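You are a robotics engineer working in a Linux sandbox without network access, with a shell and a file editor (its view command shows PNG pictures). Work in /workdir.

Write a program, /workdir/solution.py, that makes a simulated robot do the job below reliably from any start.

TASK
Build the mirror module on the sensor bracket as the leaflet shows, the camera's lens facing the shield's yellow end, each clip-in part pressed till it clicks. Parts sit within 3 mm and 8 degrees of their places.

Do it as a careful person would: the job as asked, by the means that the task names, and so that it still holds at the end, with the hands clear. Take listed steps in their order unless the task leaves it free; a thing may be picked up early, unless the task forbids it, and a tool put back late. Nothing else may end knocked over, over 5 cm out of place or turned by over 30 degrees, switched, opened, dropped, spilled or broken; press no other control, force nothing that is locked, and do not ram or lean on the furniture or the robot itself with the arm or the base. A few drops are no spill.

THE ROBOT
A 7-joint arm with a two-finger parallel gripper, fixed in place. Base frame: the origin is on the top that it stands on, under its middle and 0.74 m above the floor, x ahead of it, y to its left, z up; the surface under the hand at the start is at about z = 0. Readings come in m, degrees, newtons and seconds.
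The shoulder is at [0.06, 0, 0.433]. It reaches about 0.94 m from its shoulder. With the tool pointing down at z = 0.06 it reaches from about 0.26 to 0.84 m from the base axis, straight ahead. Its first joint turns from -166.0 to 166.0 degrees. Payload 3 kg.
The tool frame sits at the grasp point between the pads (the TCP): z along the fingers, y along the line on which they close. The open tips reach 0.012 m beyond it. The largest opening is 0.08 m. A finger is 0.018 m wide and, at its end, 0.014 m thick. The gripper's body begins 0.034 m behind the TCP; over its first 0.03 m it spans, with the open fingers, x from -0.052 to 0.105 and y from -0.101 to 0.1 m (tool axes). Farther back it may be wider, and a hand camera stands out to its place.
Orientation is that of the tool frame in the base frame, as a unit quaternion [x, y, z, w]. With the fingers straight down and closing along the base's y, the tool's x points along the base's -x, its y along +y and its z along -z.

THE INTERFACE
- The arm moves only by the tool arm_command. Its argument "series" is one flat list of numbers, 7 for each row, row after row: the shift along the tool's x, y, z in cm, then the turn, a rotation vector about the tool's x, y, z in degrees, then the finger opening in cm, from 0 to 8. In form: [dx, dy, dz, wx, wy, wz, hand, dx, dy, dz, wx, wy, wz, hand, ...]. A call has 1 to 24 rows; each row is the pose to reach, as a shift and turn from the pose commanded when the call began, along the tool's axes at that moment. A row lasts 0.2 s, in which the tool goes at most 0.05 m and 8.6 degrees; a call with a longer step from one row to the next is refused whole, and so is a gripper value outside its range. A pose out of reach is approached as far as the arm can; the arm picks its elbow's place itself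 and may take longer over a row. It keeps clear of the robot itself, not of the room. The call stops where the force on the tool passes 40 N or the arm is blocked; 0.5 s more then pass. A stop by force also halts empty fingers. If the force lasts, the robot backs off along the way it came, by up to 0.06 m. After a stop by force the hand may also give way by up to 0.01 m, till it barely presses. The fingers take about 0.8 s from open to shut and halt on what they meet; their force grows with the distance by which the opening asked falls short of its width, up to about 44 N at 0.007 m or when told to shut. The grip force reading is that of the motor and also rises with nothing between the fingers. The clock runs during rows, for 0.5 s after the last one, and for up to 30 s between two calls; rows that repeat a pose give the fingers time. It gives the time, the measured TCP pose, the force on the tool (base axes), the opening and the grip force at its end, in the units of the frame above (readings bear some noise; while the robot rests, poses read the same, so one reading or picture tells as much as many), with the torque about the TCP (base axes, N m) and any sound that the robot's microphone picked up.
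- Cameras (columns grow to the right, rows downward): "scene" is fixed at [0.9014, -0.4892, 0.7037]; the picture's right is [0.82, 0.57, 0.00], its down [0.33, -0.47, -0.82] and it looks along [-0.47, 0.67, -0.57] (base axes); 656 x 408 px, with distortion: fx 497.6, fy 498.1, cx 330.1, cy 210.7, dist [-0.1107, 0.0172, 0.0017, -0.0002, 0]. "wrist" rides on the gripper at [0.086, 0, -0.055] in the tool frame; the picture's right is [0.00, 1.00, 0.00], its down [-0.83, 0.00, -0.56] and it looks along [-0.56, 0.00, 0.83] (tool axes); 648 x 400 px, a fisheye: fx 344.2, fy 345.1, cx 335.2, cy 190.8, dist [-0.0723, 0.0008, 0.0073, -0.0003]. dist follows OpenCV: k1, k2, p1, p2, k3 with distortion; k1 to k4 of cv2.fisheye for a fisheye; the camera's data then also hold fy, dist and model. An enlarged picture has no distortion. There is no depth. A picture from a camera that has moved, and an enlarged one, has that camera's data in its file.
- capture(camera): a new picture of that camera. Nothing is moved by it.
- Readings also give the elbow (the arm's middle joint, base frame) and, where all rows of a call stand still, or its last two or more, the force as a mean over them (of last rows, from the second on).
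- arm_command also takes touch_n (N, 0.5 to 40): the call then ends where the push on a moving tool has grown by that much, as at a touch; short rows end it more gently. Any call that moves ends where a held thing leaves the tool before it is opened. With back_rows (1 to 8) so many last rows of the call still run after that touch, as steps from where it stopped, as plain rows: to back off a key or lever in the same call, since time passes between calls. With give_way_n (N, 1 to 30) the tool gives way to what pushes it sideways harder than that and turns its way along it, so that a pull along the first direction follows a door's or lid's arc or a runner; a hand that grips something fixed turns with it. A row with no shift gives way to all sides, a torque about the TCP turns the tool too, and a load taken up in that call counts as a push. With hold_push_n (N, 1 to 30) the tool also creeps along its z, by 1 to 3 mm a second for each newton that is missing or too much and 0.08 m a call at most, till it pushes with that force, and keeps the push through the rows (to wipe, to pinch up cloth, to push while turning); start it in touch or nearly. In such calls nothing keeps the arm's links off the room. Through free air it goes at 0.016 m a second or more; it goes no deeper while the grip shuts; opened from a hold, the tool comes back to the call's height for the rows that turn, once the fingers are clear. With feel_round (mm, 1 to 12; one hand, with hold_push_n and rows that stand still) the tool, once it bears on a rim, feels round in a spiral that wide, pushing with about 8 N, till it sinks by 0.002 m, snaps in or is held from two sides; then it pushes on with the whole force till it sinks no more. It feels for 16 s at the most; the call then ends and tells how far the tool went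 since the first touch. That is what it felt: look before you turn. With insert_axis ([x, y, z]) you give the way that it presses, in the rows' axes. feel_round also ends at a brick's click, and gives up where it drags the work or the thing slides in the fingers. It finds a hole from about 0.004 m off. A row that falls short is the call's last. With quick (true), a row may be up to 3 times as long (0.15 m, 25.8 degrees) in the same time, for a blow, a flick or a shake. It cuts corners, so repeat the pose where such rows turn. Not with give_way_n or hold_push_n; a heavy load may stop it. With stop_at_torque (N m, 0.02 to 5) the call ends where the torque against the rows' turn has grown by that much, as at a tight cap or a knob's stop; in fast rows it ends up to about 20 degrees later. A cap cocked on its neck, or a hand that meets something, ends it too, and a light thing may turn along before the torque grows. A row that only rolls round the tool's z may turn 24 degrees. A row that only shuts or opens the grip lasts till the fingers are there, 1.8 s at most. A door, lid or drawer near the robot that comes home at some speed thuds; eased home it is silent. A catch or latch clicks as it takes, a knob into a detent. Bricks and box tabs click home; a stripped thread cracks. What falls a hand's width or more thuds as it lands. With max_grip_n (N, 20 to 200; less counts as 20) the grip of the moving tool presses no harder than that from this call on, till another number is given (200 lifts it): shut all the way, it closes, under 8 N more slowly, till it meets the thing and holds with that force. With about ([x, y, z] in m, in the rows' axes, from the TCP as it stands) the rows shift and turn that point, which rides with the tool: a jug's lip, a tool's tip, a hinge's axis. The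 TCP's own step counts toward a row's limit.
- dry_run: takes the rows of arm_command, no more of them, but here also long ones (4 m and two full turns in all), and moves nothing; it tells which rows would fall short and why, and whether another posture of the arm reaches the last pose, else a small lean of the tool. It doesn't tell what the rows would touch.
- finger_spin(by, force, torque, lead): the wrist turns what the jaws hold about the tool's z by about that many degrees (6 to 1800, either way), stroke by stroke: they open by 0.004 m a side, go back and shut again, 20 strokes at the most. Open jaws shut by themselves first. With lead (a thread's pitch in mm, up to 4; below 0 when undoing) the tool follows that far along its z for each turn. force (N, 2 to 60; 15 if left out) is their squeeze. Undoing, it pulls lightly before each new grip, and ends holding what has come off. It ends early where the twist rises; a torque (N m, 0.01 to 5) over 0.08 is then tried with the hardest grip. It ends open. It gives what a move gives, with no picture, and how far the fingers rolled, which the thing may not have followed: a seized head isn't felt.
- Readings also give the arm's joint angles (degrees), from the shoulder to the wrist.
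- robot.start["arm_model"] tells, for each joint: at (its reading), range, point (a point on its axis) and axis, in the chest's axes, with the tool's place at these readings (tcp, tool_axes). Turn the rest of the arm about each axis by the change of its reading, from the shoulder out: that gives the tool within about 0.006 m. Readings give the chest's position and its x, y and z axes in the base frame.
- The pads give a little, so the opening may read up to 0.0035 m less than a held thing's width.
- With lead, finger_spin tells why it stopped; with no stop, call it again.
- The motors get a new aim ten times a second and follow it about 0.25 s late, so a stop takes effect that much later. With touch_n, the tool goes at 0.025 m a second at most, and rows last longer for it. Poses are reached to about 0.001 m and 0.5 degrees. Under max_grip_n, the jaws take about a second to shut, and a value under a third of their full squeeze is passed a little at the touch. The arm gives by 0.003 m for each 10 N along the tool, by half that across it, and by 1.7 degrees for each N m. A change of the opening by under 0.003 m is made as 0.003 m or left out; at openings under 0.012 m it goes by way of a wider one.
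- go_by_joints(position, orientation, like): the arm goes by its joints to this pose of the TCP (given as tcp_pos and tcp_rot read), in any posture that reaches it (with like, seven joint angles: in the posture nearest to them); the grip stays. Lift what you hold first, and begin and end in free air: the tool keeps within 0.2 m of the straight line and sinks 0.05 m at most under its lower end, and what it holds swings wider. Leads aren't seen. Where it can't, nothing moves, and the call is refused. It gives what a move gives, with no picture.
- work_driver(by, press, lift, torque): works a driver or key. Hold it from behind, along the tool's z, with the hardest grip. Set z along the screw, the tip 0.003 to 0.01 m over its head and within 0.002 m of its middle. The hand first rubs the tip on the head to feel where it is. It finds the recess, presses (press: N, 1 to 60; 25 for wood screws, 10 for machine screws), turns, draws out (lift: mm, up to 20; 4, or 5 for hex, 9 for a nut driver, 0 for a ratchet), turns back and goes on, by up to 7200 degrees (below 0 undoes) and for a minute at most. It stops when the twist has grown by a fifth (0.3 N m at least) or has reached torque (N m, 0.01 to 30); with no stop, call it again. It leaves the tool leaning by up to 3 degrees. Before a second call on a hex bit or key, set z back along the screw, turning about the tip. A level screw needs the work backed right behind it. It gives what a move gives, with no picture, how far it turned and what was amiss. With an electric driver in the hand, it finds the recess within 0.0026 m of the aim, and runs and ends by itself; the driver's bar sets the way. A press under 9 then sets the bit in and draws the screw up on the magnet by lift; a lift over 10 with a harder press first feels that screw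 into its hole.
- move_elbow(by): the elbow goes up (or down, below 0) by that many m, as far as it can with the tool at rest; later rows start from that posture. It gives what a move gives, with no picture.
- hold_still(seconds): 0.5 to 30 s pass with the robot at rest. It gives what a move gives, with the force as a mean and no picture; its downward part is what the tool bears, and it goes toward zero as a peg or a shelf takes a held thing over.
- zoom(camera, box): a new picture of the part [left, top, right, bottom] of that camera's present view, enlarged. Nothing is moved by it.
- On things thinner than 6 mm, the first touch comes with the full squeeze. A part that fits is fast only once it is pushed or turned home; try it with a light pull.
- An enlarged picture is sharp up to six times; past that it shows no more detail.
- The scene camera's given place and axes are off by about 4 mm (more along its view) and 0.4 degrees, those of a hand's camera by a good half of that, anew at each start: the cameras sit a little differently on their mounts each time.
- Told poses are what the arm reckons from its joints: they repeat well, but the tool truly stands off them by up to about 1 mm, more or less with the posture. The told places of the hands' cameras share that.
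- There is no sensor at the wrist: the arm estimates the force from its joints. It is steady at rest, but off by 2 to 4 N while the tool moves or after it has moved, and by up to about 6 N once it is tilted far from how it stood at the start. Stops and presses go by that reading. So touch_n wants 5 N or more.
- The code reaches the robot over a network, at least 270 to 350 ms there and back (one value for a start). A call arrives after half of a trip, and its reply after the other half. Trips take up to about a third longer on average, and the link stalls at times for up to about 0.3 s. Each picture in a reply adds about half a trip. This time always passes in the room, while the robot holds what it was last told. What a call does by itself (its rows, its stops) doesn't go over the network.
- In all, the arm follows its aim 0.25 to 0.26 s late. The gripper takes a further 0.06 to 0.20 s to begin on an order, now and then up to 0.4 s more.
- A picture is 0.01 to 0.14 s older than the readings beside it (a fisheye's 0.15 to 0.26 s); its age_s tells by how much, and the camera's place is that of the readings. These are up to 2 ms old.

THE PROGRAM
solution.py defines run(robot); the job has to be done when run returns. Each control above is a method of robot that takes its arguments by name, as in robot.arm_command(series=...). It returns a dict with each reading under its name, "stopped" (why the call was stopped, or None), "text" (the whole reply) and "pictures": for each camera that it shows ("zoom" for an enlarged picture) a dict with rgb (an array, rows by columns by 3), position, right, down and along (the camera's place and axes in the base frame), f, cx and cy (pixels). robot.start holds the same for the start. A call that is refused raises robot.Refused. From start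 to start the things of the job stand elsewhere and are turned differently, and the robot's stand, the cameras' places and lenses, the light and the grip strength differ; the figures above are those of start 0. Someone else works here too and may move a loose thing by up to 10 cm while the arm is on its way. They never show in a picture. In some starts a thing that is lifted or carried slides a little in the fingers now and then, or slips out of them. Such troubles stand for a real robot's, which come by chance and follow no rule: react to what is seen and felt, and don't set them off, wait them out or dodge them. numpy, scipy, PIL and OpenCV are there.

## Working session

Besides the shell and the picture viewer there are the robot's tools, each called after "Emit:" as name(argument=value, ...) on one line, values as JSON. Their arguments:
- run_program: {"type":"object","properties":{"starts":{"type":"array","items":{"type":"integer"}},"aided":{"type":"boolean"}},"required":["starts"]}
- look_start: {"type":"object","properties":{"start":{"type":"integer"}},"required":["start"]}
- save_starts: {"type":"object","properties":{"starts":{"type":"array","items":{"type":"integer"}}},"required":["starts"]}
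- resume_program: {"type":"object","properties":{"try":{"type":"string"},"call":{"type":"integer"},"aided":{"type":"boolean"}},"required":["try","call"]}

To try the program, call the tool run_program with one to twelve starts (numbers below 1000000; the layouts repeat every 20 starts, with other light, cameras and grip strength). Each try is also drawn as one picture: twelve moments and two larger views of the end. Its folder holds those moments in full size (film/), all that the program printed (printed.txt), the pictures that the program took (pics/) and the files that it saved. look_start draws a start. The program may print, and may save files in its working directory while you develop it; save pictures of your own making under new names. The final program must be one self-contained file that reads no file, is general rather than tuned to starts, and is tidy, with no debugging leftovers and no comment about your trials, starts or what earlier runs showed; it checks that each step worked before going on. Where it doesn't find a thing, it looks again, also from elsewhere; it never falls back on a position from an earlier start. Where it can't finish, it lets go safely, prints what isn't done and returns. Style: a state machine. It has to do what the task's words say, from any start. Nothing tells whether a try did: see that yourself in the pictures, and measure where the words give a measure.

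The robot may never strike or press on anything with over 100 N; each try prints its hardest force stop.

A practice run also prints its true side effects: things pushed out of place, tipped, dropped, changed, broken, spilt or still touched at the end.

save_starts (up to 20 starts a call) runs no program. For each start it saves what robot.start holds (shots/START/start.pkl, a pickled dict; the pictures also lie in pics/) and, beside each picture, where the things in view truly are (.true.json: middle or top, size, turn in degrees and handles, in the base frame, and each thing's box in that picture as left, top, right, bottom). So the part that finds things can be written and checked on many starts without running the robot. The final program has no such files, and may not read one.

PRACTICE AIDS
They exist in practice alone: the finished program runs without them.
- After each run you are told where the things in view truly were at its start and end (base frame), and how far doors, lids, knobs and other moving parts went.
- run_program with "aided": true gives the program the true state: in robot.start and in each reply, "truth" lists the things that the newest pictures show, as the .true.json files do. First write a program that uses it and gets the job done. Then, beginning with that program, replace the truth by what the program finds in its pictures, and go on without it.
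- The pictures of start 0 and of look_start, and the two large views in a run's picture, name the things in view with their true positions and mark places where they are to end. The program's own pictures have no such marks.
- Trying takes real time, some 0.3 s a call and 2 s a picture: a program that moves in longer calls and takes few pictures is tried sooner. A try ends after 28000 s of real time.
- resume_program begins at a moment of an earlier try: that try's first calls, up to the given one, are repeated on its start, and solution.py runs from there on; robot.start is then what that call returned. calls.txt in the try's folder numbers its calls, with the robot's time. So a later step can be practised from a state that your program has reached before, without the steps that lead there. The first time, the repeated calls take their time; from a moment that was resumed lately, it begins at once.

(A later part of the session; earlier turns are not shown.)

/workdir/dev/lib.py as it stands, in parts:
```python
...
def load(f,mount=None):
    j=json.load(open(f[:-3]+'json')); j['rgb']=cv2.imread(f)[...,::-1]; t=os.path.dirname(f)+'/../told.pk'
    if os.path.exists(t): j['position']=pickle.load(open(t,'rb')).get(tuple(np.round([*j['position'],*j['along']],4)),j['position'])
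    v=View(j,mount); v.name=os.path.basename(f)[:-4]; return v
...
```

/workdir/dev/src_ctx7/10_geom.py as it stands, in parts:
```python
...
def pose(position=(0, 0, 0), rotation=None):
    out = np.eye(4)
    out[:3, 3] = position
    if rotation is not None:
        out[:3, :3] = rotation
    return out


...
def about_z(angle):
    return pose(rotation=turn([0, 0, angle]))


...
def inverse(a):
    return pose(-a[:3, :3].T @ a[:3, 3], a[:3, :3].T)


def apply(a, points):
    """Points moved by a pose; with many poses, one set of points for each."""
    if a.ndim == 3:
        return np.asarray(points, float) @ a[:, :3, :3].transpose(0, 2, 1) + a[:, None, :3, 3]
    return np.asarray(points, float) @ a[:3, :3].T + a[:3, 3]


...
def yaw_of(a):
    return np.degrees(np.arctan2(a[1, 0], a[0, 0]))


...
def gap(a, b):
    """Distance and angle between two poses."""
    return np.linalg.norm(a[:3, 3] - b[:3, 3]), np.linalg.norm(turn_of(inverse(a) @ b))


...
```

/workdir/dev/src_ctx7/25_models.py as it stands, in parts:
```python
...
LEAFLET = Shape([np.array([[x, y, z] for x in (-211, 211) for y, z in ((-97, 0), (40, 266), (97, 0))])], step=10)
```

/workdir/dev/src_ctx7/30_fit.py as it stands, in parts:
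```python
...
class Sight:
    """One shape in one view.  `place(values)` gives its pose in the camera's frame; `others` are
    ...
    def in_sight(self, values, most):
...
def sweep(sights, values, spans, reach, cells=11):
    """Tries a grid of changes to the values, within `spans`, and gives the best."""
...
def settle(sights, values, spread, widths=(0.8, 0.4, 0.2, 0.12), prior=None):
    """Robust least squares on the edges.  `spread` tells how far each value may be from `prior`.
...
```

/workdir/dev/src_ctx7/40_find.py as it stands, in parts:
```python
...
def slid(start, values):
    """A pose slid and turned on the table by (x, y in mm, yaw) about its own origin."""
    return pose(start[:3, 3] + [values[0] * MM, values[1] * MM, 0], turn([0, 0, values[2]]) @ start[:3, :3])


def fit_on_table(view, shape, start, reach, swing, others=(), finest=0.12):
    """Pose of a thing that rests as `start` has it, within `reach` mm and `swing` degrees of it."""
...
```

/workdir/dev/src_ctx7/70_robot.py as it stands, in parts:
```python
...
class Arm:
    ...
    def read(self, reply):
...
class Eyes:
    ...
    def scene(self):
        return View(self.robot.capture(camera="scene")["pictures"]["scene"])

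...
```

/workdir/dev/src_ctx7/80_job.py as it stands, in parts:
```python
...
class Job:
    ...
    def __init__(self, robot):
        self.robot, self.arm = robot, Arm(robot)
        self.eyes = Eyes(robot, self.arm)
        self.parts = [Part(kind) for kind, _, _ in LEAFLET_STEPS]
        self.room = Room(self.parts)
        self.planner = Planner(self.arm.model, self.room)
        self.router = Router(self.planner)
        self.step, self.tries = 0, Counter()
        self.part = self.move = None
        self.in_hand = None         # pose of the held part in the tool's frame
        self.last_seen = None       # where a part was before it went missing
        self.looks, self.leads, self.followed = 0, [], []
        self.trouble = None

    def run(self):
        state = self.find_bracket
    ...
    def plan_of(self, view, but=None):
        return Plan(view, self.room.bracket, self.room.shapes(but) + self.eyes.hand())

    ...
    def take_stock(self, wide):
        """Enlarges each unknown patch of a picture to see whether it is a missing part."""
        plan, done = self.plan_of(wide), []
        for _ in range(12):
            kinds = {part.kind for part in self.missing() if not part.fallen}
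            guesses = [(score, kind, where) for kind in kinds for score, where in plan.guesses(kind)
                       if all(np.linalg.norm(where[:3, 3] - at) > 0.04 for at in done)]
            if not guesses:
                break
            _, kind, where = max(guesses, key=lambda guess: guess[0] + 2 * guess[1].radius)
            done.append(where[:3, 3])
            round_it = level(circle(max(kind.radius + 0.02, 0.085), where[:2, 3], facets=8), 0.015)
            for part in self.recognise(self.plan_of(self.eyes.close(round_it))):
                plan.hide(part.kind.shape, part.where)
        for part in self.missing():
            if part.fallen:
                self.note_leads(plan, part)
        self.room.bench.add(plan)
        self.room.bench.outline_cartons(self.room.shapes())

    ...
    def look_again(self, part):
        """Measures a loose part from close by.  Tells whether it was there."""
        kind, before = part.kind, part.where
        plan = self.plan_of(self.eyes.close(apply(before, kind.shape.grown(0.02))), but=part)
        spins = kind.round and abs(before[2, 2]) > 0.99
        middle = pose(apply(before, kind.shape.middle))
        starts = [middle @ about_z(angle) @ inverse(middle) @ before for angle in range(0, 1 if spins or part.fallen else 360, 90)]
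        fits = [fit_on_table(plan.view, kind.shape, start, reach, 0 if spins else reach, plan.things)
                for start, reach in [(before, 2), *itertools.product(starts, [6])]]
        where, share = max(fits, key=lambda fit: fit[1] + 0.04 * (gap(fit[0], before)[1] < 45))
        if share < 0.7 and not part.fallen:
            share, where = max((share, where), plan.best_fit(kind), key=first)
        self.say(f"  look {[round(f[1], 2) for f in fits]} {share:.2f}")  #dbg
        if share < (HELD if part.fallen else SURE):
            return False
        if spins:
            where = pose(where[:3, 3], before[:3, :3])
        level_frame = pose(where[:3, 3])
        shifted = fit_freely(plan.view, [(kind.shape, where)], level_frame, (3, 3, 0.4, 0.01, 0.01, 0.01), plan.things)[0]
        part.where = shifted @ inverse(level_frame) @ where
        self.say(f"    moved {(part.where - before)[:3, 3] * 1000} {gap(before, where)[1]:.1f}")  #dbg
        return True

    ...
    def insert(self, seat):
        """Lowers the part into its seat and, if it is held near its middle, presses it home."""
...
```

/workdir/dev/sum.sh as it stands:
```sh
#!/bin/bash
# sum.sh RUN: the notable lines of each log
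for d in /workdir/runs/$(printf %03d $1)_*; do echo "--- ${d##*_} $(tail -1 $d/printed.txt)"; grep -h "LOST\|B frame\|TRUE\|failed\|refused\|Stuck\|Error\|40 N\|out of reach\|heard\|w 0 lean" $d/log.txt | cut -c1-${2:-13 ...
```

```bash
cd /workdir; dev/sum.sh 31; grep -n "==\|set down\|in hand\|replan\|NO ROUTE\|failed" runs/031_start49/log.txt | tail -70 | cut -c1-150
```

```text
--- start40 step 9
 400 == sensor cover: cost 0.0 w 0 lean 0 > 0 seat False tilt 0 > 0
--- start41 step 9
 191   in B frame [ 0.14 -0.08  0.1 ] from 0.159 to 0.134 call 99
 191   LOST at [ 0.55 -0.27  0.1 ] the held thing left the tool; the commanded pose is now the measured one
 292   in B frame [0.06 0.04 0.11] from 0.132 to 0.070 call 151
 292   LOST at [ 0.58 -0.13  0.11] the held thing left the tool; the commanded pose is now the measured one
 688   in B frame [ 0.37 -0.19  0.08] from 0.063 to 0.389 call 346
 688   LOST at [ 0.63 -0.51  0.08] stopped in row 4: the held thing left the tool; the commanded pose is now the measured one
--- start42 step 9
      [205] heard: thud
 205   in B frame [0.12 0.05 0.14] from 0.261 to 0.134 call 105
 205   LOST at [ 0.55 -0.09  0.14] the held thing left the tool; the commanded pose is now the measured one
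 444   in B frame [-0.19 -0.07  0.09] from 0.067 to 0.251 call 226
 444   LOST at [0.25 0.03 0.09] stopped in row 4: the held thing left the tool; the commanded pose is now the measured one
--- start43 step 9
--- start44 step 9
 152   grasp failed None (np.float64(0.0008589060371728971), np.float64(0.19335390533375105))
--- start45 step 9
--- start46 step 9
 563 == mirror head: cost 0.6 w 0 lean 24 > 24 seat False tilt 0 > 0
--- start47 step 9
 120   in B frame [-0.   -0.17  0.09] from 0.071 to 0.174 call 59
 120   LOST at [0.44 0.11 0.09] stopped in row 6: the held thing left the tool; the commanded pose is now the measured one
 446   in B frame [ 0.25 -0.15  0.09] from 0.090 to 0.290 call 207
 446   LOST at [0.69 0.12 0.09] the held thing left the tool; the commanded pose is now the measured one
 768   in B frame [ 0.28 -0.01  0.09] from 0.069 to 0.288 call 364
 768   LOST at [0.72 0.26 0.09] stopped in row 5: the held thing left the tool; the commanded pose is now the measured one
--- start48 step 9
 330   in B frame [-0.22  0.1   0.1 ] from 0.070 to 0.204 call 167
 330   LOST at [0.22 0.38 0.1 ] stopped in row 5: the held thing left the tool; the commanded pose is now the measured one
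 401   in B frame [-0.24  0.1   0.1 ] from 0.070 to 0.213 call 202
 401   LOST at [0.2  0.37 0.1 ] stopped in row 5: the held thing left the tool; the commanded pose is now the measured one
--- start49 step 7
 234   grasp failed None (np.float64(0.000652084191125796), np.float64(0.4917646243458316))
 404 == sensor cover: cost 1.5 w 0 lean 32 > 32 seat False tilt 0 > 0
 525   in B frame [ 0.11 -0.22  0.06] from 0.255 to 0.037 call 258
 525   LOST at [0.55 0.06 0.06] stopped in row 2: the held thing left the tool; the commanded pose is now the measured one
      [609] out of reach, approached as far as the arm can: row 14 (row 14: joint 7 at its end (1 is at the shoulder); short by 0.
      [611] out of reach, approached as far as the arm can: row 1 (row 1: joint 7 at its end (1 is at the shoulder); short by 0.00
 611   grasp failed None (np.float64(0.07043505350089885), np.float64(100.16417455649541))
      [612] out of reach, approached as far as the arm can: row 1 (row 1: joint 7 at its end (1 is at the shoulder); short by 0.0 
    raise Stuck(f"too many tries to {what}")
<run_path>.Stuck: too many tries to fetch the mirror stem
35:  88 == lane camera: cost 0.9 w 36 lean 0 > 0 seat True tilt 0 > 0
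39: 114   in hand 0.83 [0.49 0.32 0.46] [ 0.18  0.36 -0.27] snap 1
48: 132 == glare shield: cost 0.7 w 36 lean 0 > 0 seat True tilt 0 > 0
52: 158   in hand 0.73 [-0.39  0.29 -0.55] [-0.1  -1.24  0.01] snap 3
61: 176 == humidity sensor: cost 0.9 w 18 lean 0 > 0 seat True tilt 0 > 0
65: 201   in hand 0.86 [ 0.39  0.4  -0.66] [ 0.31  0.16 -0.16] snap 5
74: 218 == sensor lens: cost 1.5 w 32 lean 0 > 0 seat True tilt 0 > 0
78: 234   grasp failed None (np.float64(0.000652084191125796), np.float64(0.4917646243458316))
92: 251 == sensor lens: cost 1.5 w 32 lean 0 > 0 seat True tilt 0 > 0
96: 274   in hand 0.86 [ 0.35  0.28 -0.12] [-0.2  -0.27 -0.  ] snap 8
103: 289 == light sensor: cost 1.8 w 40 lean 12 > 12 seat True tilt 0 > 0
107: 323   in hand 0.90 [ 0.42  0.35 -0.13] [-0.1   0.01  0.12] snap 10
117: 343 == sensor cover: cost 8.5 w 56 lean 60 > 60 seat False tilt 0 > 0
118: 347    NO ROUTE snap 12
120: 347 == sensor cover: cost 0.0 w 56 lean 0 > 0 seat True tilt 0 > 0
124: 373   in hand 0.83 [0.2  0.34 0.28] [0.28 0.11 0.11] snap 14
134: 392 == sensor cover: cost 9.4 w 56 lean 60 > 60 seat False tilt 0 > 0
138: 404 == sensor cover: cost 1.5 w 0 lean 32 > 32 seat False tilt 0 > 0
146: 447 == sensor cover: cost 0.1 w 56 lean 0 > 0 seat True tilt 0 > 0
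150: 454 == sensor cover: cost 0.2 w 56 lean 0 > 0 seat True tilt 0 > 0
154: 478   in hand 0.81 [-0.01  0.32 -0.36] [-0.19 -0.09 -0.17] snap 19
164: 498 == mirror stem: cost 9.2 w 18 lean 3 > 3 seat False tilt 93 > 93
176: 553 == mirror stem: cost 5.8 w 18 lean 51 > 42 seat False tilt 93 > 0
180: 590   in hand 0.55 [-0.75  0.37 -0.55] [ 0.13 -0.32 -0.22] snap 24
181: 595   set down [1.36 0.22 0.59] [-0.7  0.8  1.4]
183: 598 == mirror stem: cost 0.0 w 18 lean 0 > 0 seat True tilt 0 > 0
188: 611   grasp failed None (np.float64(0.07043505350089885), np.float64(100.16417455649541))
195: 622 == mirror stem: cost 0.0 w 18 lean 0 > 0 seat True tilt 0 > 0
199: 632 == mirror stem: cost 0.0 w 18 lean 0 > 0 seat True tilt 0 > 0
203: 637 == mirror stem: cost 0.0 w 18 lean 0 > 0 seat True tilt 0 > 0
207: 642 == mirror stem: cost 0.0 w 18 lean 0 > 0 seat True tilt 0 > 0
211: 646 == mirror stem: cost 0.0 w 18 lean 0 > 0 seat True tilt 0 > 0
215: 650 == mirror stem: cost 0.0 w 18 lean 0 > 0 seat True tilt 0 > 0
219: 655 == mirror stem: cost 0.0 w 18 lean 0 > 0 seat True tilt 0 > 0
223: 659 == mirror stem: cost 0.0 w 18 lean 0 > 0 seat True tilt 0 > 0
227: 664 == mirror stem: cost 0.0 w 18 lean 0 > 0 seat True tilt 0 > 0
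231: 668 == mirror stem: cost 0.0 w 18 lean 0 > 0 seat True tilt 0 > 0
235: 673 == mirror stem: cost 0.0 w 18 lean 0 > 0 seat True tilt 0 > 0
239: 677 == mirror stem: cost 0.0 w 18 lean 0 > 0 seat True tilt 0 > 0
243: 682 == mirror stem: cost 0.0 w 18 lean 0 > 0 seat True tilt 0 > 0
247: 686 == mirror stem: cost 0.0 w 18 lean 0 > 0 seat True tilt 0 > 0
251: 691 == mirror stem: cost 0.0 w 18 lean 0 > 0 seat True tilt 0 > 0
255: 695 == mirror stem: cost 0.0 w 18 lean 0 > 0 seat True tilt 0 > 0
259: 700 == mirror stem: cost 0.0 w 18 lean 0 > 0 seat True tilt 0 > 0
```

```bash
cd /workdir; sed -n 164,215p runs/031_start49/log.txt | cut -c1-220; grep -n "look \[" runs/031_start49/log.txt | tail -5
```

```text
 498 == mirror stem: cost 9.2 w 18 lean 3 > 3 seat False tilt 93 > 93
 507   look [0.6, 0.6, 0.13, 0.15, 0.12] 0.67
 507     moved [-0.92 -0.54  0.47] 0.1
 516   grasp off [0.61 0.43 0.04] width 17.0
      [525] stopped in row 2: the held thing left the tool; the commanded pose is now the measured one
 525   in B frame [ 0.11 -0.22  0.06] from 0.255 to 0.037 call 258
 525   LOST at [0.55 0.06 0.06] stopped in row 2: the held thing left the tool; the commanded pose is now the measured one
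 531 survey: 4860 open, worth 0.99, missing ['mirror stem']
 534    leads [(0.3, array([0.44, 0.27]), 0.14), (np.float64(0.0), array([0.55, 0.06]), np.float64(0.034))]
 534   -- examine snap 22 call 264
 553   examine mirror stem [0.55 0.06 0.  ] r 0.03 views 3 share 0.55 [0.55 0.06 0.01] tilt 92
 553 -- snap 23 call 275
 553 == mirror stem: cost 5.8 w 18 lean 51 > 42 seat False tilt 93 > 0
 568   look [0.71, 0.71, 0.12, 0.24, 0.17] 0.71
 568     moved [-0.08 -0.18  0.3 ] 0.1
 576   grasp off [0.89 0.21 0.49] width 17.3
 590   in hand 0.55 [-0.75  0.37 -0.55] [ 0.13 -0.32 -0.22] snap 24
 595   set down [1.36 0.22 0.59] [-0.7  0.8  1.4]
 598 -- snap 25 call 292
 598 == mirror stem: cost 0.0 w 18 lean 0 > 0 seat True tilt 0 > 0
 603   look [0.66, 0.66, 0.2, 0.66, 0.24] 0.71
 603     moved [1.22 0.31 0.37] 179.9
      [609] out of reach, approached as far as the arm can: row 14 (row 14: joint 7 at its end (1 is at the shoulder); short by 0.0 m and 4.0 degrees)
      [611] out of reach, approached as far as the arm can: row 1 (row 1: joint 7 at its end (1 is at the shoulder); short by 0.005 m and 6.0 degrees)
 611   grasp failed None (np.float64(0.07043505350089885), np.float64(100.16417455649541))
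      [612] out of reach, approached as far as the arm can: row 1 (row 1: joint 7 at its end (1 is at the shoulder); short by 0.0 m and 6.0 degrees)
 612 survey: 4860 open, worth 0.99, missing ['mirror stem']
 622    mirror stem=0.91
 622    
 622 survey: 2427 open, worth 0.98, missing []
 622 -- snap 26 call 304
 622 == mirror stem: cost 0.0 w 18 lean 0 > 0 seat True tilt 0 > 0
 632   look [0.68, 0.68, 0.21, 0.68, 0.23] 0.71
 632     moved [-0.08 -0.27  0.22] 180.0
 632 -- snap 27 call 308
 632 == mirror stem: cost 0.0 w 18 lean 0 > 0 seat True tilt 0 > 0
 637   look [0.69, 0.69, 0.23, 0.69, 0.22] 0.71
 637     moved [ 0.   -0.01  0.04] 180.0
 637 -- snap 28 call 311
 637 == mirror stem: cost 0.0 w 18 lean 0 > 0 seat True tilt 0 > 0
 642   look [0.69, 0.69, 0.22, 0.69, 0.23] 0.72
 642     moved [-0.   -0.02  0.01] 180.0
 642 -- snap 29 call 314
 642 == mirror stem: cost 0.0 w 18 lean 0 > 0 seat True tilt 0 > 0
 646   look [0.69, 0.69, 0.22, 0.69, 0.22] 0.72
 646     moved [0.01 0.01 0.01] 180.0
 646 -- snap 30 call 317
 646 == mirror stem: cost 0.0 w 18 lean 0 > 0 seat True tilt 0 > 0
 650   look [0.68, 0.68, 0.21, 0.68, 0.22] 0.72
 650     moved [ 0.    0.03 -0.05] 180.0
 650 -- snap 31 call 320
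 650 == mirror stem: cost 0.0 w 18 lean 0 > 0 seat True tilt 0 > 0
244: 686   look [0.69, 0.69, 0.23, 0.69, 0.21] 0.72
248: 691   look [0.69, 0.69, 0.22, 0.69, 0.22] 0.72
252: 695   look [0.69, 0.69, 0.22, 0.69, 0.22] 0.73
256: 700   look [0.68, 0.68, 0.23, 0.68, 0.23] 0.72
260: 704   look [0.68, 0.68, 0.22, 0.68, 0.22] 0.72
```

```bash
cd /workdir; python3 - <<'E'
s=open('src/80_job.py').read()
s=s.replace("""        if spins:
            where = pose(where[:3, 3], before[:3, :3])
""","""        where = min((where @ way_round for way_round in kind.turns), key=lambda twin: gap(twin, before)[1])
        if spins:
            where = pose(where[:3, 3], before[:3, :3])
""")
open('src/80_job.py','w').write(s)
E
grep -v "press\|seat 0\|over \[" runs/031_start42/log.txt | cut -c1-150 | head -120
```

```text
   7 bracket 0.58
   7 leaflet 0.58 [0.66 0.17] -62
  12   view 0.78 [ 0.44 -0.05]
  18   view 0.75 [ 0.44 -0.04]
  26   view 0.83 [ 0.43 -0.05]
  26 calibrated 0.77 [435.11 -45.71] -44.65 [ 2.37  0.21 -0.94] [ 0.08 -0.    0.04]
  26 survey: 6549 open, worth 1.00, missing ['lane camera', 'glare shield', 'humidity sensor', 'sensor lens', 'light sensor', 'sensor cover', 'sensor 
  34    lane camera=0.14 glare shield=0.15 sensor lens=0.70 light sensor=0.20 sensor cover=0.31 mirror stem=0.21 mirror head=0.89
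  34    sensor lens=0.70
  34    
  34    lane camera=0.29 glare shield=0.67 light sensor=0.22 mirror stem=0.36
  34    
  34    lane camera=0.16 light sensor=0.88 mirror stem=0.21
  34    lane camera=0.27 mirror stem=0.21
  34    humidity sensor=0.79
  34    
  34    lane camera=0.19 mirror stem=0.65
  34    
  34 survey: 3704 open, worth 0.99, missing ['lane camera', 'sensor cover', 'sensor cover']
  56    lane camera=0.78 sensor cover=0.94
  56    lane camera=0.78
  56    
  56    sensor cover=0.91
  56    
  56 survey: 1724 open, worth 0.67, missing []
  64 survey: 1078 open, worth 0.65, missing []
  71 survey: 629 open, worth 0.38, missing []
  78 survey: 412 open, worth 0.32, missing []
  86 survey: 213 open, worth 0.25, missing []
  86 -- snap 0 call 45
  86 == lane camera: cost 1.2 w 36 lean 0 > 0 seat True tilt 0 > 0
  94   look [0.85, 0.85, 0.19, 0.61, 0.21] 0.85
  94     moved [-1.61 -1.65  0.48] 0.1
 104   grasp off [ 0.52  0.34 -0.22] width 35.2
 113   in hand 0.85 [-0.67  0.08  0.52] [ 0.16  0.01 -0.18] snap 1
 132   check 0.81 [-0.1  -0.05  0.24] [0.14 0.12 0.01]
 132 -- snap 2 call 69
 132 == glare shield: cost 1.2 w 36 lean 0 > 0 seat True tilt 0 > 0
 139   look [0.6, 0.59, 0.14, 0.32, 0.14] 0.88
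 139     moved [1.96 1.68 0.78] 0.0
 149   grasp off [-0.28 -0.47 -0.22] width 35.2
 159   in hand 0.78 [ 0.24  0.09 -0.21] [ 0.07 -1.04 -0.01] snap 3
 178   check 0.59 [-0.04 -0.15 -0.01] [ 0.45 -0.15 -0.45]
 178 -- snap 4 call 92
 178 == humidity sensor: cost 1.2 w 28 lean 0 > 0 seat True tilt 0 > 0
 188   look [0.85, 0.85, 0.27, 0.85, 0.27] 0.85
 188     moved [ 1.59 -0.99  0.29] 0.0
 197   grasp off [ 0.31 -0.42  0.39] width 27.1
      [205] heard: thud
      [205] stopped: the held thing left the tool; the commanded pose is now the measured one
 205    NO ROUTE snap 5
 205   in B frame [0.12 0.05 0.14] from 0.261 to 0.134 call 105
 205   LOST at [ 0.55 -0.09  0.14] the held thing left the tool; the commanded pose is now the measured one
 210 survey: 5456 open, worth 0.95, missing ['humidity sensor']
 213    leads [(0.3, array([ 0.44, -0.05]), 0.14), (np.float64(0.02), array([ 0.56, -0.11]), np.float64(0.03))]
 213   -- examine snap 7 call 111
 230   examine humidity sensor [ 0.56 -0.11  0.  ] r 0.03 views 3 share 0.83 [ 0.56 -0.11  0.01] tilt 1
 230 -- snap 8 call 121
 230 == humidity sensor: cost 0.9 w 18 lean 0 > 0 seat True tilt 0 > 0
 238   look [0.94, 0.94, 0.28, 0.94, 0.3] 0.94
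 238     moved [ 0.02 -0.09  0.37] 0.1
 246   grasp off [ 0.12 -0.15 -0.63] width 17.2
 260   in hand 0.89 [0.28 0.13 0.19] [ 0.5  -0.15 -0.32] snap 9
 283   check 0.94 [ 0.02 -0.04  0.23] [-0.12 -0.04 -0.08]
 283 -- snap 10 call 147
 283 == sensor lens: cost 1.7 w 32 lean 6 > 6 seat True tilt 0 > 0
 292   look [0.88, 0.88] 0.88
 292     moved [-1.11 -0.09  0.53] 0.0
 300   grasp off [ 0.27  0.05 -0.21] width 29.2
 313   in hand 0.87 [-0.03  0.08  0.08] [0.13 0.18 0.02] snap 11
 328   check 0.93 [-0.11  0.07  0.39] [-0.15 -0.1  -0.05]
 328 -- snap 12 call 169
 328 == light sensor: cost 0.7 w 40 lean 0 > 0 seat True tilt 0 > 0
 340   look [0.86, 0.86] 0.86
 340     moved [ 1.29 -0.53  0.6 ] 0.0
 349   grasp off [ 0.11  0.19 -0.2 ] width 38.6
 358   in hand 0.82 [0.23 0.05 0.17] [-0.16 -0.18 -0.  ] snap 13
 376   check 0.86 [ 0.   -0.03  0.6 ] [-0.46 -0.01 -0.04]
 376 -- snap 14 call 193
 376 == sensor cover: cost 0.3 w 56 lean 0 > 0 seat True tilt 0 > 0
 386   look [0.94, 0.94, 0.14, 0.94, 0.14] 0.94
 386     moved [-0.86 -0.17  0.39] 0.0
 395   grasp off [-0.41 -0.56 -0.41] width 55.4
 406   in hand 0.85 [0.33 0.01 0.24] [-0.08 -0.44 -0.05] snap 15
 426   check 0.84 [-0.08  0.05  0.07] [-0.18 -0.04 -0.02]
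 426 -- snap 16 call 218
 426 == sensor cover: cost 3.9 w 56 lean 30 > 30 seat True tilt 0 > 0
 434   look [0.94, 0.94, 0.17, 0.94, 0.17] 0.94
 434     moved [-2.2  -0.93  0.01] 0.1
 443   grasp off [ 0.77 -0.4  -0.59] width 55.7
      [444] stopped in row 4: the held thing left the tool; the commanded pose is now the measured one
 444   in B frame [-0.19 -0.07  0.09] from 0.067 to 0.251 call 226
 444   LOST at [0.25 0.03 0.09] stopped in row 4: the held thing left the tool; the commanded pose is now the measured one
 450 survey: 5804 open, worth 0.99, missing ['sensor cover']
 453    leads [(0.3, array([ 0.44, -0.05]), 0.14), (np.float64(0.27), array([0.24, 0.02]), np.float64(0.076)), (np.float64(0.54), array([0.22, 0.57]),
 453   -- examine snap 18 call 232
 469   -- examine snap 19 call 242
 496 -- snap 20 call 254
 496 == sensor cover: cost 2.9 w 56 lean 24 > 24 seat True tilt 0 > 0
 504   look [0.91, 0.91, 0.19, 0.91, 0.19] 0.91
 504     moved [-0.73 -0.05  0.07] 0.0
 513   grasp off [-0.29 -0.13  0.43] width 55.6
 523   in hand 0.96 [-0.17  0.03 -0.78] [ 0.12  0.08 -0.08] snap 21
 542   check 0.88 [ 0.02 -0.04  0.28] [-0.    0.04  0.09]
 542 -- snap 22 call 278
 542 == mirror stem: cost 6.3 w 18 lean 33 > 60 seat False tilt 93 > 0
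 552   look [0.78, 0.78, 0.16, 0.2, 0.14] 0.78
 552     moved [ 1.15 -0.1   0.14] 0.1
 560   grasp off [-0.13  0.6   0.19] width 17.2
 574   in hand 0.96 [0.73 0.07 0.21] [ 0.24  1.99 -0.25] snap 23
 578   set down [ 1.87 -0.23  0.6 ] [-2.3 -0.6  1.5]
 582 -- snap 24 call 297
 582 == mirror stem: cost 0.1 w 18 lean 0 > 0 seat True tilt 0 > 0
 588   look [0.32, 0.68, 0.22, 0.68, 0.22] 0.74
 588     moved [ 3.69 -0.31  0.15] 0.7
 597   grasp off [-0.11 -0.14  0.45] width 17.4
 606   in hand 0.66 [ 0.01  0.04 -0.59] [-0.07  0.32 -0.06] snap 25
 622   check 0.68 [ 0.08  0.14 -0.09] [0.12 0.06 0.18]
 622 -- snap 26 call 318
 622 == mirror head: cost 0.5 w 56 lean 6 > 6 seat True tilt 0 > 0
```

View /workdir/runs/031_start42/film.png

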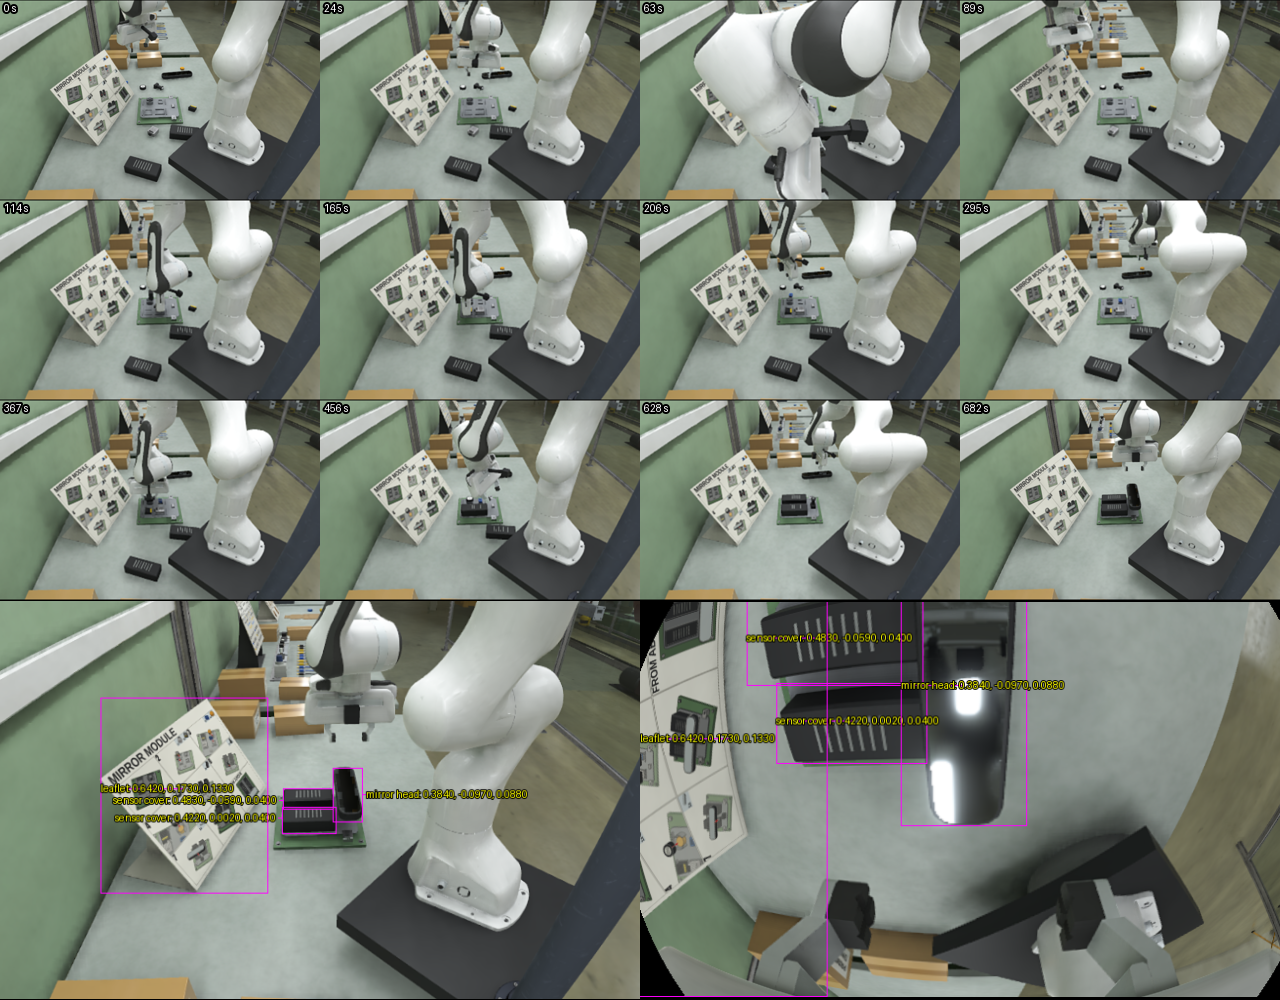

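```bash
cd /workdir; cat > dev/t32.py <<'E'
import sys; sys.path.insert(0,'dev')
from lib import *
L=pickle.load(open('dev/layouts.pk','rb'))
for d in sorted(glob.glob('runs/0[2-9][0-9]_start*')):
    if not os.path.exists(d+'/snaps.pk') or int(d[5:8]) in (25,27,28,29,30): continue
    s=int(d.split('start')[1]); D=pickle.load(open(d+'/snaps.pk','rb')); sn=D['snaps'][0]
    B,truth=L[s%20]
    t=[t for t in truth if t['name']=='leaflet'] if isinstance(truth,list) else None
    if not t: print(d,'no truth'); continue
    t=t[0]; T=pose((*t['centre'][:2],0))@about_z(t['yaw']); e=inverse(T)@sn['leaflet']
    print(d, (e[:2,3]*1000).round(), round(yaw_of(e),1), t.get('size'))
for s in range(20):
    st=pickle.load(open(f'shots/{s}/start.pkl','rb')); p=np.array(st['pictures']['scene']['position']); print(s,p, np.linalg.norm(p-[0.06,0,0.433]).round(2), apply(inverse(L[s][0]),p))
E
python3 dev/t32.py
```

```text
runs/020_start7 [-10.   1.] -0.3 [0.42, 0.193, 0.265]
runs/021_start7 [-10.   1.] -0.3 [0.42, 0.193, 0.265]
runs/022_start7 [-10.   1.] -0.3 [0.42, 0.193, 0.265]
runs/023_start13 no truth
runs/023_start14 no truth
runs/023_start15 [0. 2.] 0.4 [0.42, 0.193, 0.265]
runs/023_start5 [1. 6.] -0.7 [0.42, 0.193, 0.265]
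runs/024_start15 [0. 2.] 0.4 [0.42, 0.193, 0.265]
runs/024_start16 [-0.  4.] 0.1 [0.42, 0.193, 0.265]
runs/024_start17 no truth
runs/024_start18 [6. 6.] 0.5 [0.42, 0.193, 0.265]
runs/024_start19 no truth
runs/026_start20 [-8. -7.] -0.8 [0.42, 0.193, 0.265]
runs/026_start23 no truth
runs/031_start40 [1. 3.] -0.2 [0.42, 0.193, 0.265]
runs/031_start41 [ 2. 10.] -0.0 [0.42, 0.193, 0.265]
runs/031_start42 [ 7. 18.] 0.5 [0.42, 0.193, 0.265]
runs/031_start43 no truth
runs/031_start44 no truth
runs/031_start45 [-1.  0.] -1.0 [0.42, 0.193, 0.265]
runs/031_start46 [-2.  4.] 0.2 [0.42, 0.193, 0.265]
runs/031_start47 [-3.  3.] 0.2 [0.42, 0.193, 0.265]
runs/031_start48 no truth
runs/031_start49 no truth
0 [ 0.901 -0.489  0.704] 1.01 [ 0.465 -0.751  0.704]
1 [ 0.631 -0.858  0.855] 1.11 [ 0.619 -0.427  0.855]
2 [ 0.193 -0.721  0.916] 0.88 [ 0.307 -0.642  0.916]
3 [ 1.257 -0.03   1.242] 1.45 [ 0.817 -0.308  1.242]
4 [ 0.432 -1.013  0.766] 1.13 [ 0.585 -0.686  0.766]
5 [ 1.172 -0.585  0.954] 1.36 [ 0.736 -0.858  0.954]
6 [ 1.213 -0.016  0.813] 1.21 [ 0.764 -0.289  0.813]
7 [ 0.975 -0.222  0.857] 1.03 [ 0.544 -0.495  0.857]
8 [ 0.998 -0.138  0.786] 1.01 [ 0.553 -0.404  0.786]
9 [ 1.415 -0.466  0.833] 1.49 [ 0.974 -0.718  0.833]
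10 [1.216 0.246 0.706] 1.21 [ 0.781 -0.026  0.706]
11 [ 1.392 -0.792  1.397] 1.82 [ 0.955 -1.059  1.397]
12 [-0.184 -0.991  0.765] 1.07 [ 0.551 -0.463  0.765]
13 [0.718 0.914 0.795] 1.18 [-0.693 -0.412  0.795]
14 [-0.405 -1.078  0.701] 1.2 [ 0.637 -0.679  0.701]
15 [1.113 0.035 0.841] 1.13 [-0.657 -0.312  0.841]
16 [-0.487  1.727  1.478] 2.09 [-1.767 -0.761  1.478]
17 [0.739 0.971 1.217] 1.42 [-0.641 -0.434  1.217]
18 [ 0.599 -0.983  0.849] 1.2 [ 0.672 -0.546  0.849]
19 [ 1.22  -0.002  0.684] 1.19 [ 0.779 -0.278  0.684]
```

```bash
cd /workdir; cat > dev/t33.py <<'E'
import sys; sys.path.insert(0,'dev')
from lib import *
L=pickle.load(open('dev/layouts.pk','rb'))
TR={43:(.461,.564,7),44:(.673,.127,-47),48:(.433,.589,-11),49:(.462,.509,-6)}
ims=[]
for d in sorted(glob.glob('runs/02[346]_start*')+glob.glob('runs/031_start*')):
    s=int(d.split('start')[1]); D=pickle.load(open(d+'/snaps.pk','rb')); sn=D['snaps'][0]
    t=[t for t in L[s%20][1] if t['name']=='leaflet']
    T=pose((*t[0]['centre'][:2],0))@about_z(t[0]['yaw']) if t else pose((*TR[s][:2],0))@about_z(TR[s][2]) if s in TR else sn['leaflet']
    fs=sorted(glob.glob(d+'/pics/*wrist.png')); sc=load(sorted(glob.glob(d+'/pics/*scene.png'))[0])
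    out=[]
    for f in fs[:4]:
        v=load(f,sn['mount']); w,sh=fit_on_table(v,LEAFLET,sn['leaflet'],20,3,(),0.8); e=inverse(T)@w
        n=len(Sight(v,LEAFLET,lambda _:inverse(v.camera)@w).in_sight(None,999))
        out.append(f"{(e[:2,3]*1000).round()} {yaw_of(e):.1f} s{sh:.2f} n{n}")
    e=inverse(T)@sn['leaflet']
    print(d[5:], bool(t or s in TR), (e[:2,3]*1000).round(), '|', ' | '.join(out), apply(inverse(sn['bracket']),sc.camera[:3,3]).round(2))
E
python3 dev/t33.py
```

```text
023_start13 False [0. 0.] | [1. 8.] 0.4 s0.64 n103 | [3. 1.] 0.5 s0.68 n78 | [-2. -3.] 1.4 s0.53 n52 | [1. 2.] 0.5 s0.55 n102 [-0.69 -0.41  0.79]
023_start14 False [0. 0.] | [0. 7.] 0.2 s0.62 n129 | [0. 4.] 0.2 s0.87 n85 | [ 1. -4.] -0.9 s0.65 n34 | [-2.  1.] 2.2 s0.73 n59 [ 0.64 -0.68  0.7 ]
023_start15 True [0. 2.] | [-2.  3.] -1.5 s0.41 n144 | [2. 1.] 0.3 s0.57 n103 | [2. 3.] 0.0 s0.60 n67 | [0. 2.] 0.4 s0.00 n8 [-0.65 -0.31  0.84]
023_start5 True [1. 6.] | [2. 7.] -0.1 s0.83 n63 | [-0.  4.] -0.3 s0.96 n57 | [-7.  6.] 4.2 s0.46 n53 | [ 4. -2.] -1.4 s0.57 n49 [ 0.73 -0.86  0.95]
024_start15 True [0. 2.] | [-1.  1.] 0.4 s0.42 n144 | [2. 1.] 0.3 s0.58 n103 | [2. 3.] 0.0 s0.53 n66 | [0. 2.] 0.4 s0.00 n7 [-0.65 -0.31  0.84]
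024_start16 True [-0.  4.] | [ 1. 12.] -0.4 s0.52 n144 | [-2. -5.] 2.0 s0.51 n91 | [-0.  1.] -0.2 s0.54 n91 | [-4.  0.] 0.7 s0.36 n57 [-1.77 -0.76  1.48]
024_start17 False [0. 0.] | [-3. 10.] -0.2 s0.36 n112 | [4. 4.] -0.1 s0.92 n42 | [3. 5.] -0.0 s0.65 n44 | [27.  9.] -0.2 s0.62 n18 [-0.65 -0.44  1.22]
024_start18 True [6. 6.] | [1. 0.] 0.2 s0.52 n191 | [-0.  3.] 0.3 s0.68 n100 | [-11.   6.] -0.2 s0.26 n74 | [ 5. 18.] 2.3 s0.34 n88 [ 0.68 -0.55  0.85]
024_start19 False [0. 0.] | [0. 0.] -0.0 s0.00 n0 | [15. -0.] -0.4 s0.86 n59 | [4. 5.] -0.6 s0.59 n79 | [ 7. -5.] -0.7 s0.51 n78 [ 0.78 -0.28  0.68]
026_start20 True [-8. -7.] | [-8. -7.] -0.8 s0.00 n2 | [-2.  3.] -0.4 s0.75 n62 | [-1.  8.] -0.5 s0.61 n84 | [0. 2.] -0.2 s0.66 n53 [ 0.89 -0.61  1.53]
026_start23 False [0. 0.] | [-11.  17.] -1.5 s0.48 n157 | [-9. 19.] 2.1 s0.59 n98 | [-19.  22.] 2.4 s0.46 n88 | [-9. 17.] -1.5 s0.57 n67 [ 1.33 -0.68  1.18]
031_start40 True [1. 3.] | [6. 4.] 3.6 s0.76 n67 | [-1.  3.] -0.3 s0.82 n75 | [-1.  6.] -0.4 s0.57 n84 | [4. 2.] -0.7 s0.70 n53 [ 0.54 -0.52  0.83]
031_start41 True [ 2. 10.] | [2. 1.] -0.6 s0.74 n109 | [11.  7.] 2.0 s0.57 n118 | [ 3. -8.] -1.0 s0.48 n59 | [3. 6.] -0.1 s0.44 n41 [ 0.81 -0.55  1.12]
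031_start42 True [ 7. 18.] | [1. 7.] 2.5 s0.64 n117 | [-3.  2.] 0.6 s0.65 n85 | [-4.  0.] 0.9 s0.30 n76 | [1. 4.] 0.1 s0.66 n67 [-0.81  0.03  0.64]
031_start43 True [-2.  7.] | [-9.  4.] 0.2 s0.76 n65 | [-3.  3.] 0.3 s0.97 n64 | [-3.  2.] 0.3 s0.78 n86 | [-10.   5.] 0.8 s0.60 n84 [ 0.61 -0.48  0.89]
031_start44 True [5. 4.] | [0. 3.] 0.2 s0.64 n112 | [-1.  4.] 0.4 s0.76 n90 | [-2.  5.] 1.3 s0.29 n92 | [-2.  0.] -0.0 s0.44 n86 [ 0.85 -0.77  1.  ]
031_start45 True [-1.  0.] | [2. 8.] -0.2 s0.94 n60 | [-0.  3.] -0.4 s0.97 n54 | [-0.  8.] -0.3 s0.60 n83 | [ 3. -0.] -0.8 s0.67 n51 [ 1.09 -0.29  0.85]
031_start46 True [-2.  4.] | [-2.  4.] 0.2 s0.00 n8 | [1. 2.] -0.0 s0.70 n82 | [-4. -0.] 2.6 s0.69 n54 | [ 7. 23.] 3.2 s0.53 n61 [ 0.81 -0.56  1.17]
031_start47 True [-3.  3.] | [-1.  9.] 0.0 s0.96 n27 | [-3.  2.] 0.2 s0.71 n73 | [-3.  0.] 0.2 s0.70 n88 | [-2.  3.] 0.2 s0.57 n93 [ 0.8  -0.82  0.91]
031_start48 True [1. 5.] | [-0.  8.] 0.5 s0.96 n18 | [-2.  3.] -0.0 s0.93 n43 | [-2. 22.] -1.7 s0.53 n86 | [3. 2.] -0.3 s0.68 n55 [ 0.49 -0.32  0.88]
031_start49 True [4. 2.] | [ 7. -1.] 5.1 s0.65 n78 | [-1.  3.] 0.1 s0.81 n77 | [-2. 17.] -1.2 s0.49 n95 | [ 7. 25.] 3.2 s0.46 n64 [ 0.76 -0.47  0.69]
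```

```bash
cd /workdir; cat > dev/t33.py <<'E'
import sys,time; sys.path.insert(0,'dev')
from lib import *
L=pickle.load(open('dev/layouts.pk','rb'))
TR={43:(.461,.564,7),44:(.673,.127,-47),48:(.433,.589,-11),49:(.462,.509,-6),23:(.461,.564,7)}
def joint(views,start):
    def placer(view):
        back=inverse(view.camera); return lambda v: back@slid(start,v)
    sights=[Sight(v,LEAFLET,placer(v)) for v in views]
    values=np.zeros(3)
    for s in (1,0.33): values=sweep(sights,values,s*np.array([24,24,4]),s*48)
    values,share=settle(sights,values,(10,10,3),(3,1.5,0.8),values)
    return slid(start,values),share
for d in sorted(glob.glob('runs/02[346]_start*')+glob.glob('runs/031_start*')):
    s=int(d.split('start')[1]); D=pickle.load(open(d+'/snaps.pk','rb')); sn=D['snaps'][0]
    t=[t for t in L[s%20][1] if t['name']=='leaflet']
    T=pose((*t[0]['centre'][:2],0))@about_z(t[0]['yaw']) if t else pose((*TR[s][:2],0))@about_z(TR[s][2]) if s in TR else sn['leaflet']
    fs=sorted(glob.glob(d+'/pics/*wrist.png'))
    out=[]; V=[load(f,sn['mount']) for f in fs[:6]]; w=sn['leaflet']
    for n in range(2,len(V)+1):
        t0=time.time(); w,sh=joint(V[1:n],w); e=inverse(T)@w
        out.append(f"{(e[:2,3]*1000).round()} {yaw_of(e):.1f} s{sh:.2f}")
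    e=inverse(T)@sn['leaflet']
    print(d[5:], bool(t or s in TR), (e[:2,3]*1000).round(), '|', ' | '.join(out), round(time.time()-t0,2))
E
python3 dev/t33.py
```

```text
023_start13 False [0. 0.] | [3. 1.] 0.4 s0.69 | [2. 0.] 0.3 s0.55 | [1. 1.] 0.2 s0.55 | [1. 1.] 0.2 s0.55 | [1. 1.] 0.2 s0.45 0.03
023_start14 False [0. 0.] | [0. 4.] 0.2 s0.87 | [0. 4.] 0.1 s0.73 | [-1.  5.] 0.7 s0.66 | [-1.  5.] 0.8 s0.53 | [-1.  3.] 0.3 s0.53 0.04
023_start15 True [0. 2.] | [2. 1.] 0.3 s0.58 | [2. 1.] 0.4 s0.59 | [2. 1.] 0.4 s0.59 | [2. 2.] 0.3 s0.57 | [1. 2.] 0.4 s0.45 0.05
023_start5 True [1. 6.] | [-0.  4.] -0.3 s0.96 | [-0.  4.] -0.3 s0.62 | [-0.  4.] -0.2 s0.54 | [-0.  4.] -0.2 s0.54 | [-0.  3.] -0.1 s0.56 0.03
024_start15 True [0. 2.] | [2. 1.] 0.3 s0.58 | [2. 1.] 0.4 s0.56 | [2. 1.] 0.4 s0.55 | [2. 2.] 0.3 s0.56 | [1. 2.] 0.4 s0.45 0.04
024_start16 True [-0.  4.] | [-2. -5.] 2.0 s0.51 | [-0.  1.] -0.3 s0.50 | [-0.  1.] -0.2 s0.46 | [-0.  1.] -0.2 s0.42 | [-0.  1.] -0.2 s0.38 0.04
024_start17 False [0. 0.] | [4. 4.] -0.1 s0.92 | [4. 3.] 0.1 s0.74 | [4. 3.] 0.1 s0.63 | [4. 3.] 0.1 s0.62 | [4. 3.] 0.0 s0.52 0.03
024_start18 True [6. 6.] | [1. 6.] 2.1 s0.60 | [-0.  3.] 0.4 s0.45 | [-0.  3.] 0.5 s0.36 | [-0.  3.] 0.4 s0.33 | [-0.  3.] 0.4 s0.33 0.03
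024_start19 False [0. 0.] | [ 6. -0.] -0.5 s0.86 | [4. 0.] -0.4 s0.61 | [4. 0.] -0.3 s0.50 | [4. 0.] -0.3 s0.50 | [ 4. -0.] 0.1 s0.49 0.03
026_start20 True [-8. -7.] | [1. 6.] 2.0 s0.75 | [-1.  4.] 0.6 s0.63 | [-1.  4.] 0.7 s0.65 | [-1.  4.] 0.7 s0.58 | [-1.  4.] 0.8 s0.55 0.03
026_start23 True [ 12. -17.] | [1. 3.] 0.2 s0.72 | [-1.  3.] 0.2 s0.56 | [-1.  3.] 0.2 s0.49 | [-1.  3.] 0.2 s0.45 | [-1.  3.] 0.2 s0.45 0.03
031_start40 True [1. 3.] | [-1.  3.] -0.3 s0.81 | [-1.  3.] -0.2 s0.67 | [-1.  3.] -0.1 s0.68 | [-1.  3.] -0.1 s0.59 | [-1.  3.] -0.1 s0.56 0.04
031_start41 True [ 2. 10.] | [11.  7.] 2.0 s0.56 | [ 4. -0.] -0.5 s0.50 | [ 4. -0.] -0.5 s0.49 | [ 4. -0.] -0.5 s0.46 | [ 4. -0.] -0.5 s0.45 0.04
031_start42 True [ 7. 18.] | [-3.  2.] 0.6 s0.65 | [-3.  2.] 0.5 s0.48 | [-2.  3.] 0.0 s0.45 | [-3.  2.] 0.5 s0.37 | [-3.  2.] 0.5 s0.38 0.03
031_start43 True [-2.  7.] | [-3.  3.] 0.3 s0.97 | [-3.  3.] 0.3 s0.86 | [-3.  3.] 0.4 s0.71 | [-3.  3.] 0.5 s0.64 | [-3.  3.] 0.5 s0.57 0.04
031_start44 True [5. 4.] | [-1.  4.] 0.4 s0.76 | [-1.  4.] 0.5 s0.53 | [-2.  4.] 0.6 s0.47 | [-2.  4.] 0.6 s0.47 | [-2.  4.] 0.6 s0.46 0.03
031_start45 True [-1.  0.] | [-0.  3.] -0.4 s0.97 | [-0.  3.] -0.4 s0.59 | [-0.  3.] -0.2 s0.60 | [-0.  3.] -0.2 s0.57 | [-0.  3.] -0.3 s0.52 0.03
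031_start46 True [-2.  4.] | [1. 2.] -0.0 s0.70 | [0. 3.] 0.1 s0.62 | [-0.  3.] 0.1 s0.54 | [-0.  3.] 0.1 s0.45 | [-0.  3.] 0.1 s0.43 0.03
031_start47 True [-3.  3.] | [-4.  2.] 0.2 s0.72 | [-3.  1.] 0.3 s0.71 | [-2.  1.] 0.6 s0.63 | [-2.  2.] 0.5 s0.62 | [-2.  2.] 0.5 s0.55 0.03
031_start48 True [1. 5.] | [-2.  3.] -0.0 s0.93 | [-2.  3.] 0.3 s0.62 | [-2.  3.] 0.6 s0.65 | [-2.  3.] 0.6 s0.65 | [-2.  3.] 0.1 s0.54 0.03
031_start49 True [4. 2.] | [-1.  3.] 0.1 s0.81 | [-1.  3.] 0.2 s0.61 | [-1.  3.] 0.2 s0.51 | [-1.  3.] 0.2 s0.44 | [-1.  3.] 0.2 s0.44 0.03
```

```bash
cd /workdir; python3 - <<'E'
s=open('src/45_bench.py').read()
s+='''

def refit_leaflet(views, start):
    """The leaflet's pose by its edges, from one that is within a few centimetres."""
    def placer(view):
        back = inverse(view.camera)
        return lambda values: back @ slid(start, values)

    sights, values = [Sight(view, LEAFLET, placer(view)) for view in views], np.zeros(3)
    for scale in (1, 0.33):
        values = sweep(sights, values, scale * np.array([24, 24, 4]), scale * 48)
    values, share = settle(sights, values, (10, 10, 3), (3, 1.5, 0.8), values)
    return slid(start, values) if share > 0.3 else start
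'''
open('src/45_bench.py','w').write(s)
s=open('src/80_job.py').read()
s=s.replace("""        plan, done = self.plan_of(wide), []
""","""        if len(self.first_views) < 6:
            self.first_views.append(wide)
            self.room.leaflet = refit_leaflet(self.first_views, self.room.leaflet)
        plan, done = self.plan_of(wide), []
""").replace("""        self.looks, self.leads, self.followed = 0, [], []
        self.trouble = None
""","""        self.looks, self.leads, self.followed = 0, [], []
        self.first_views = []
        self.trouble = None
""")
open('src/80_job.py','w').write(s)
E
dev/build.sh dev/log.py
```

```text
2462 solution.py
```

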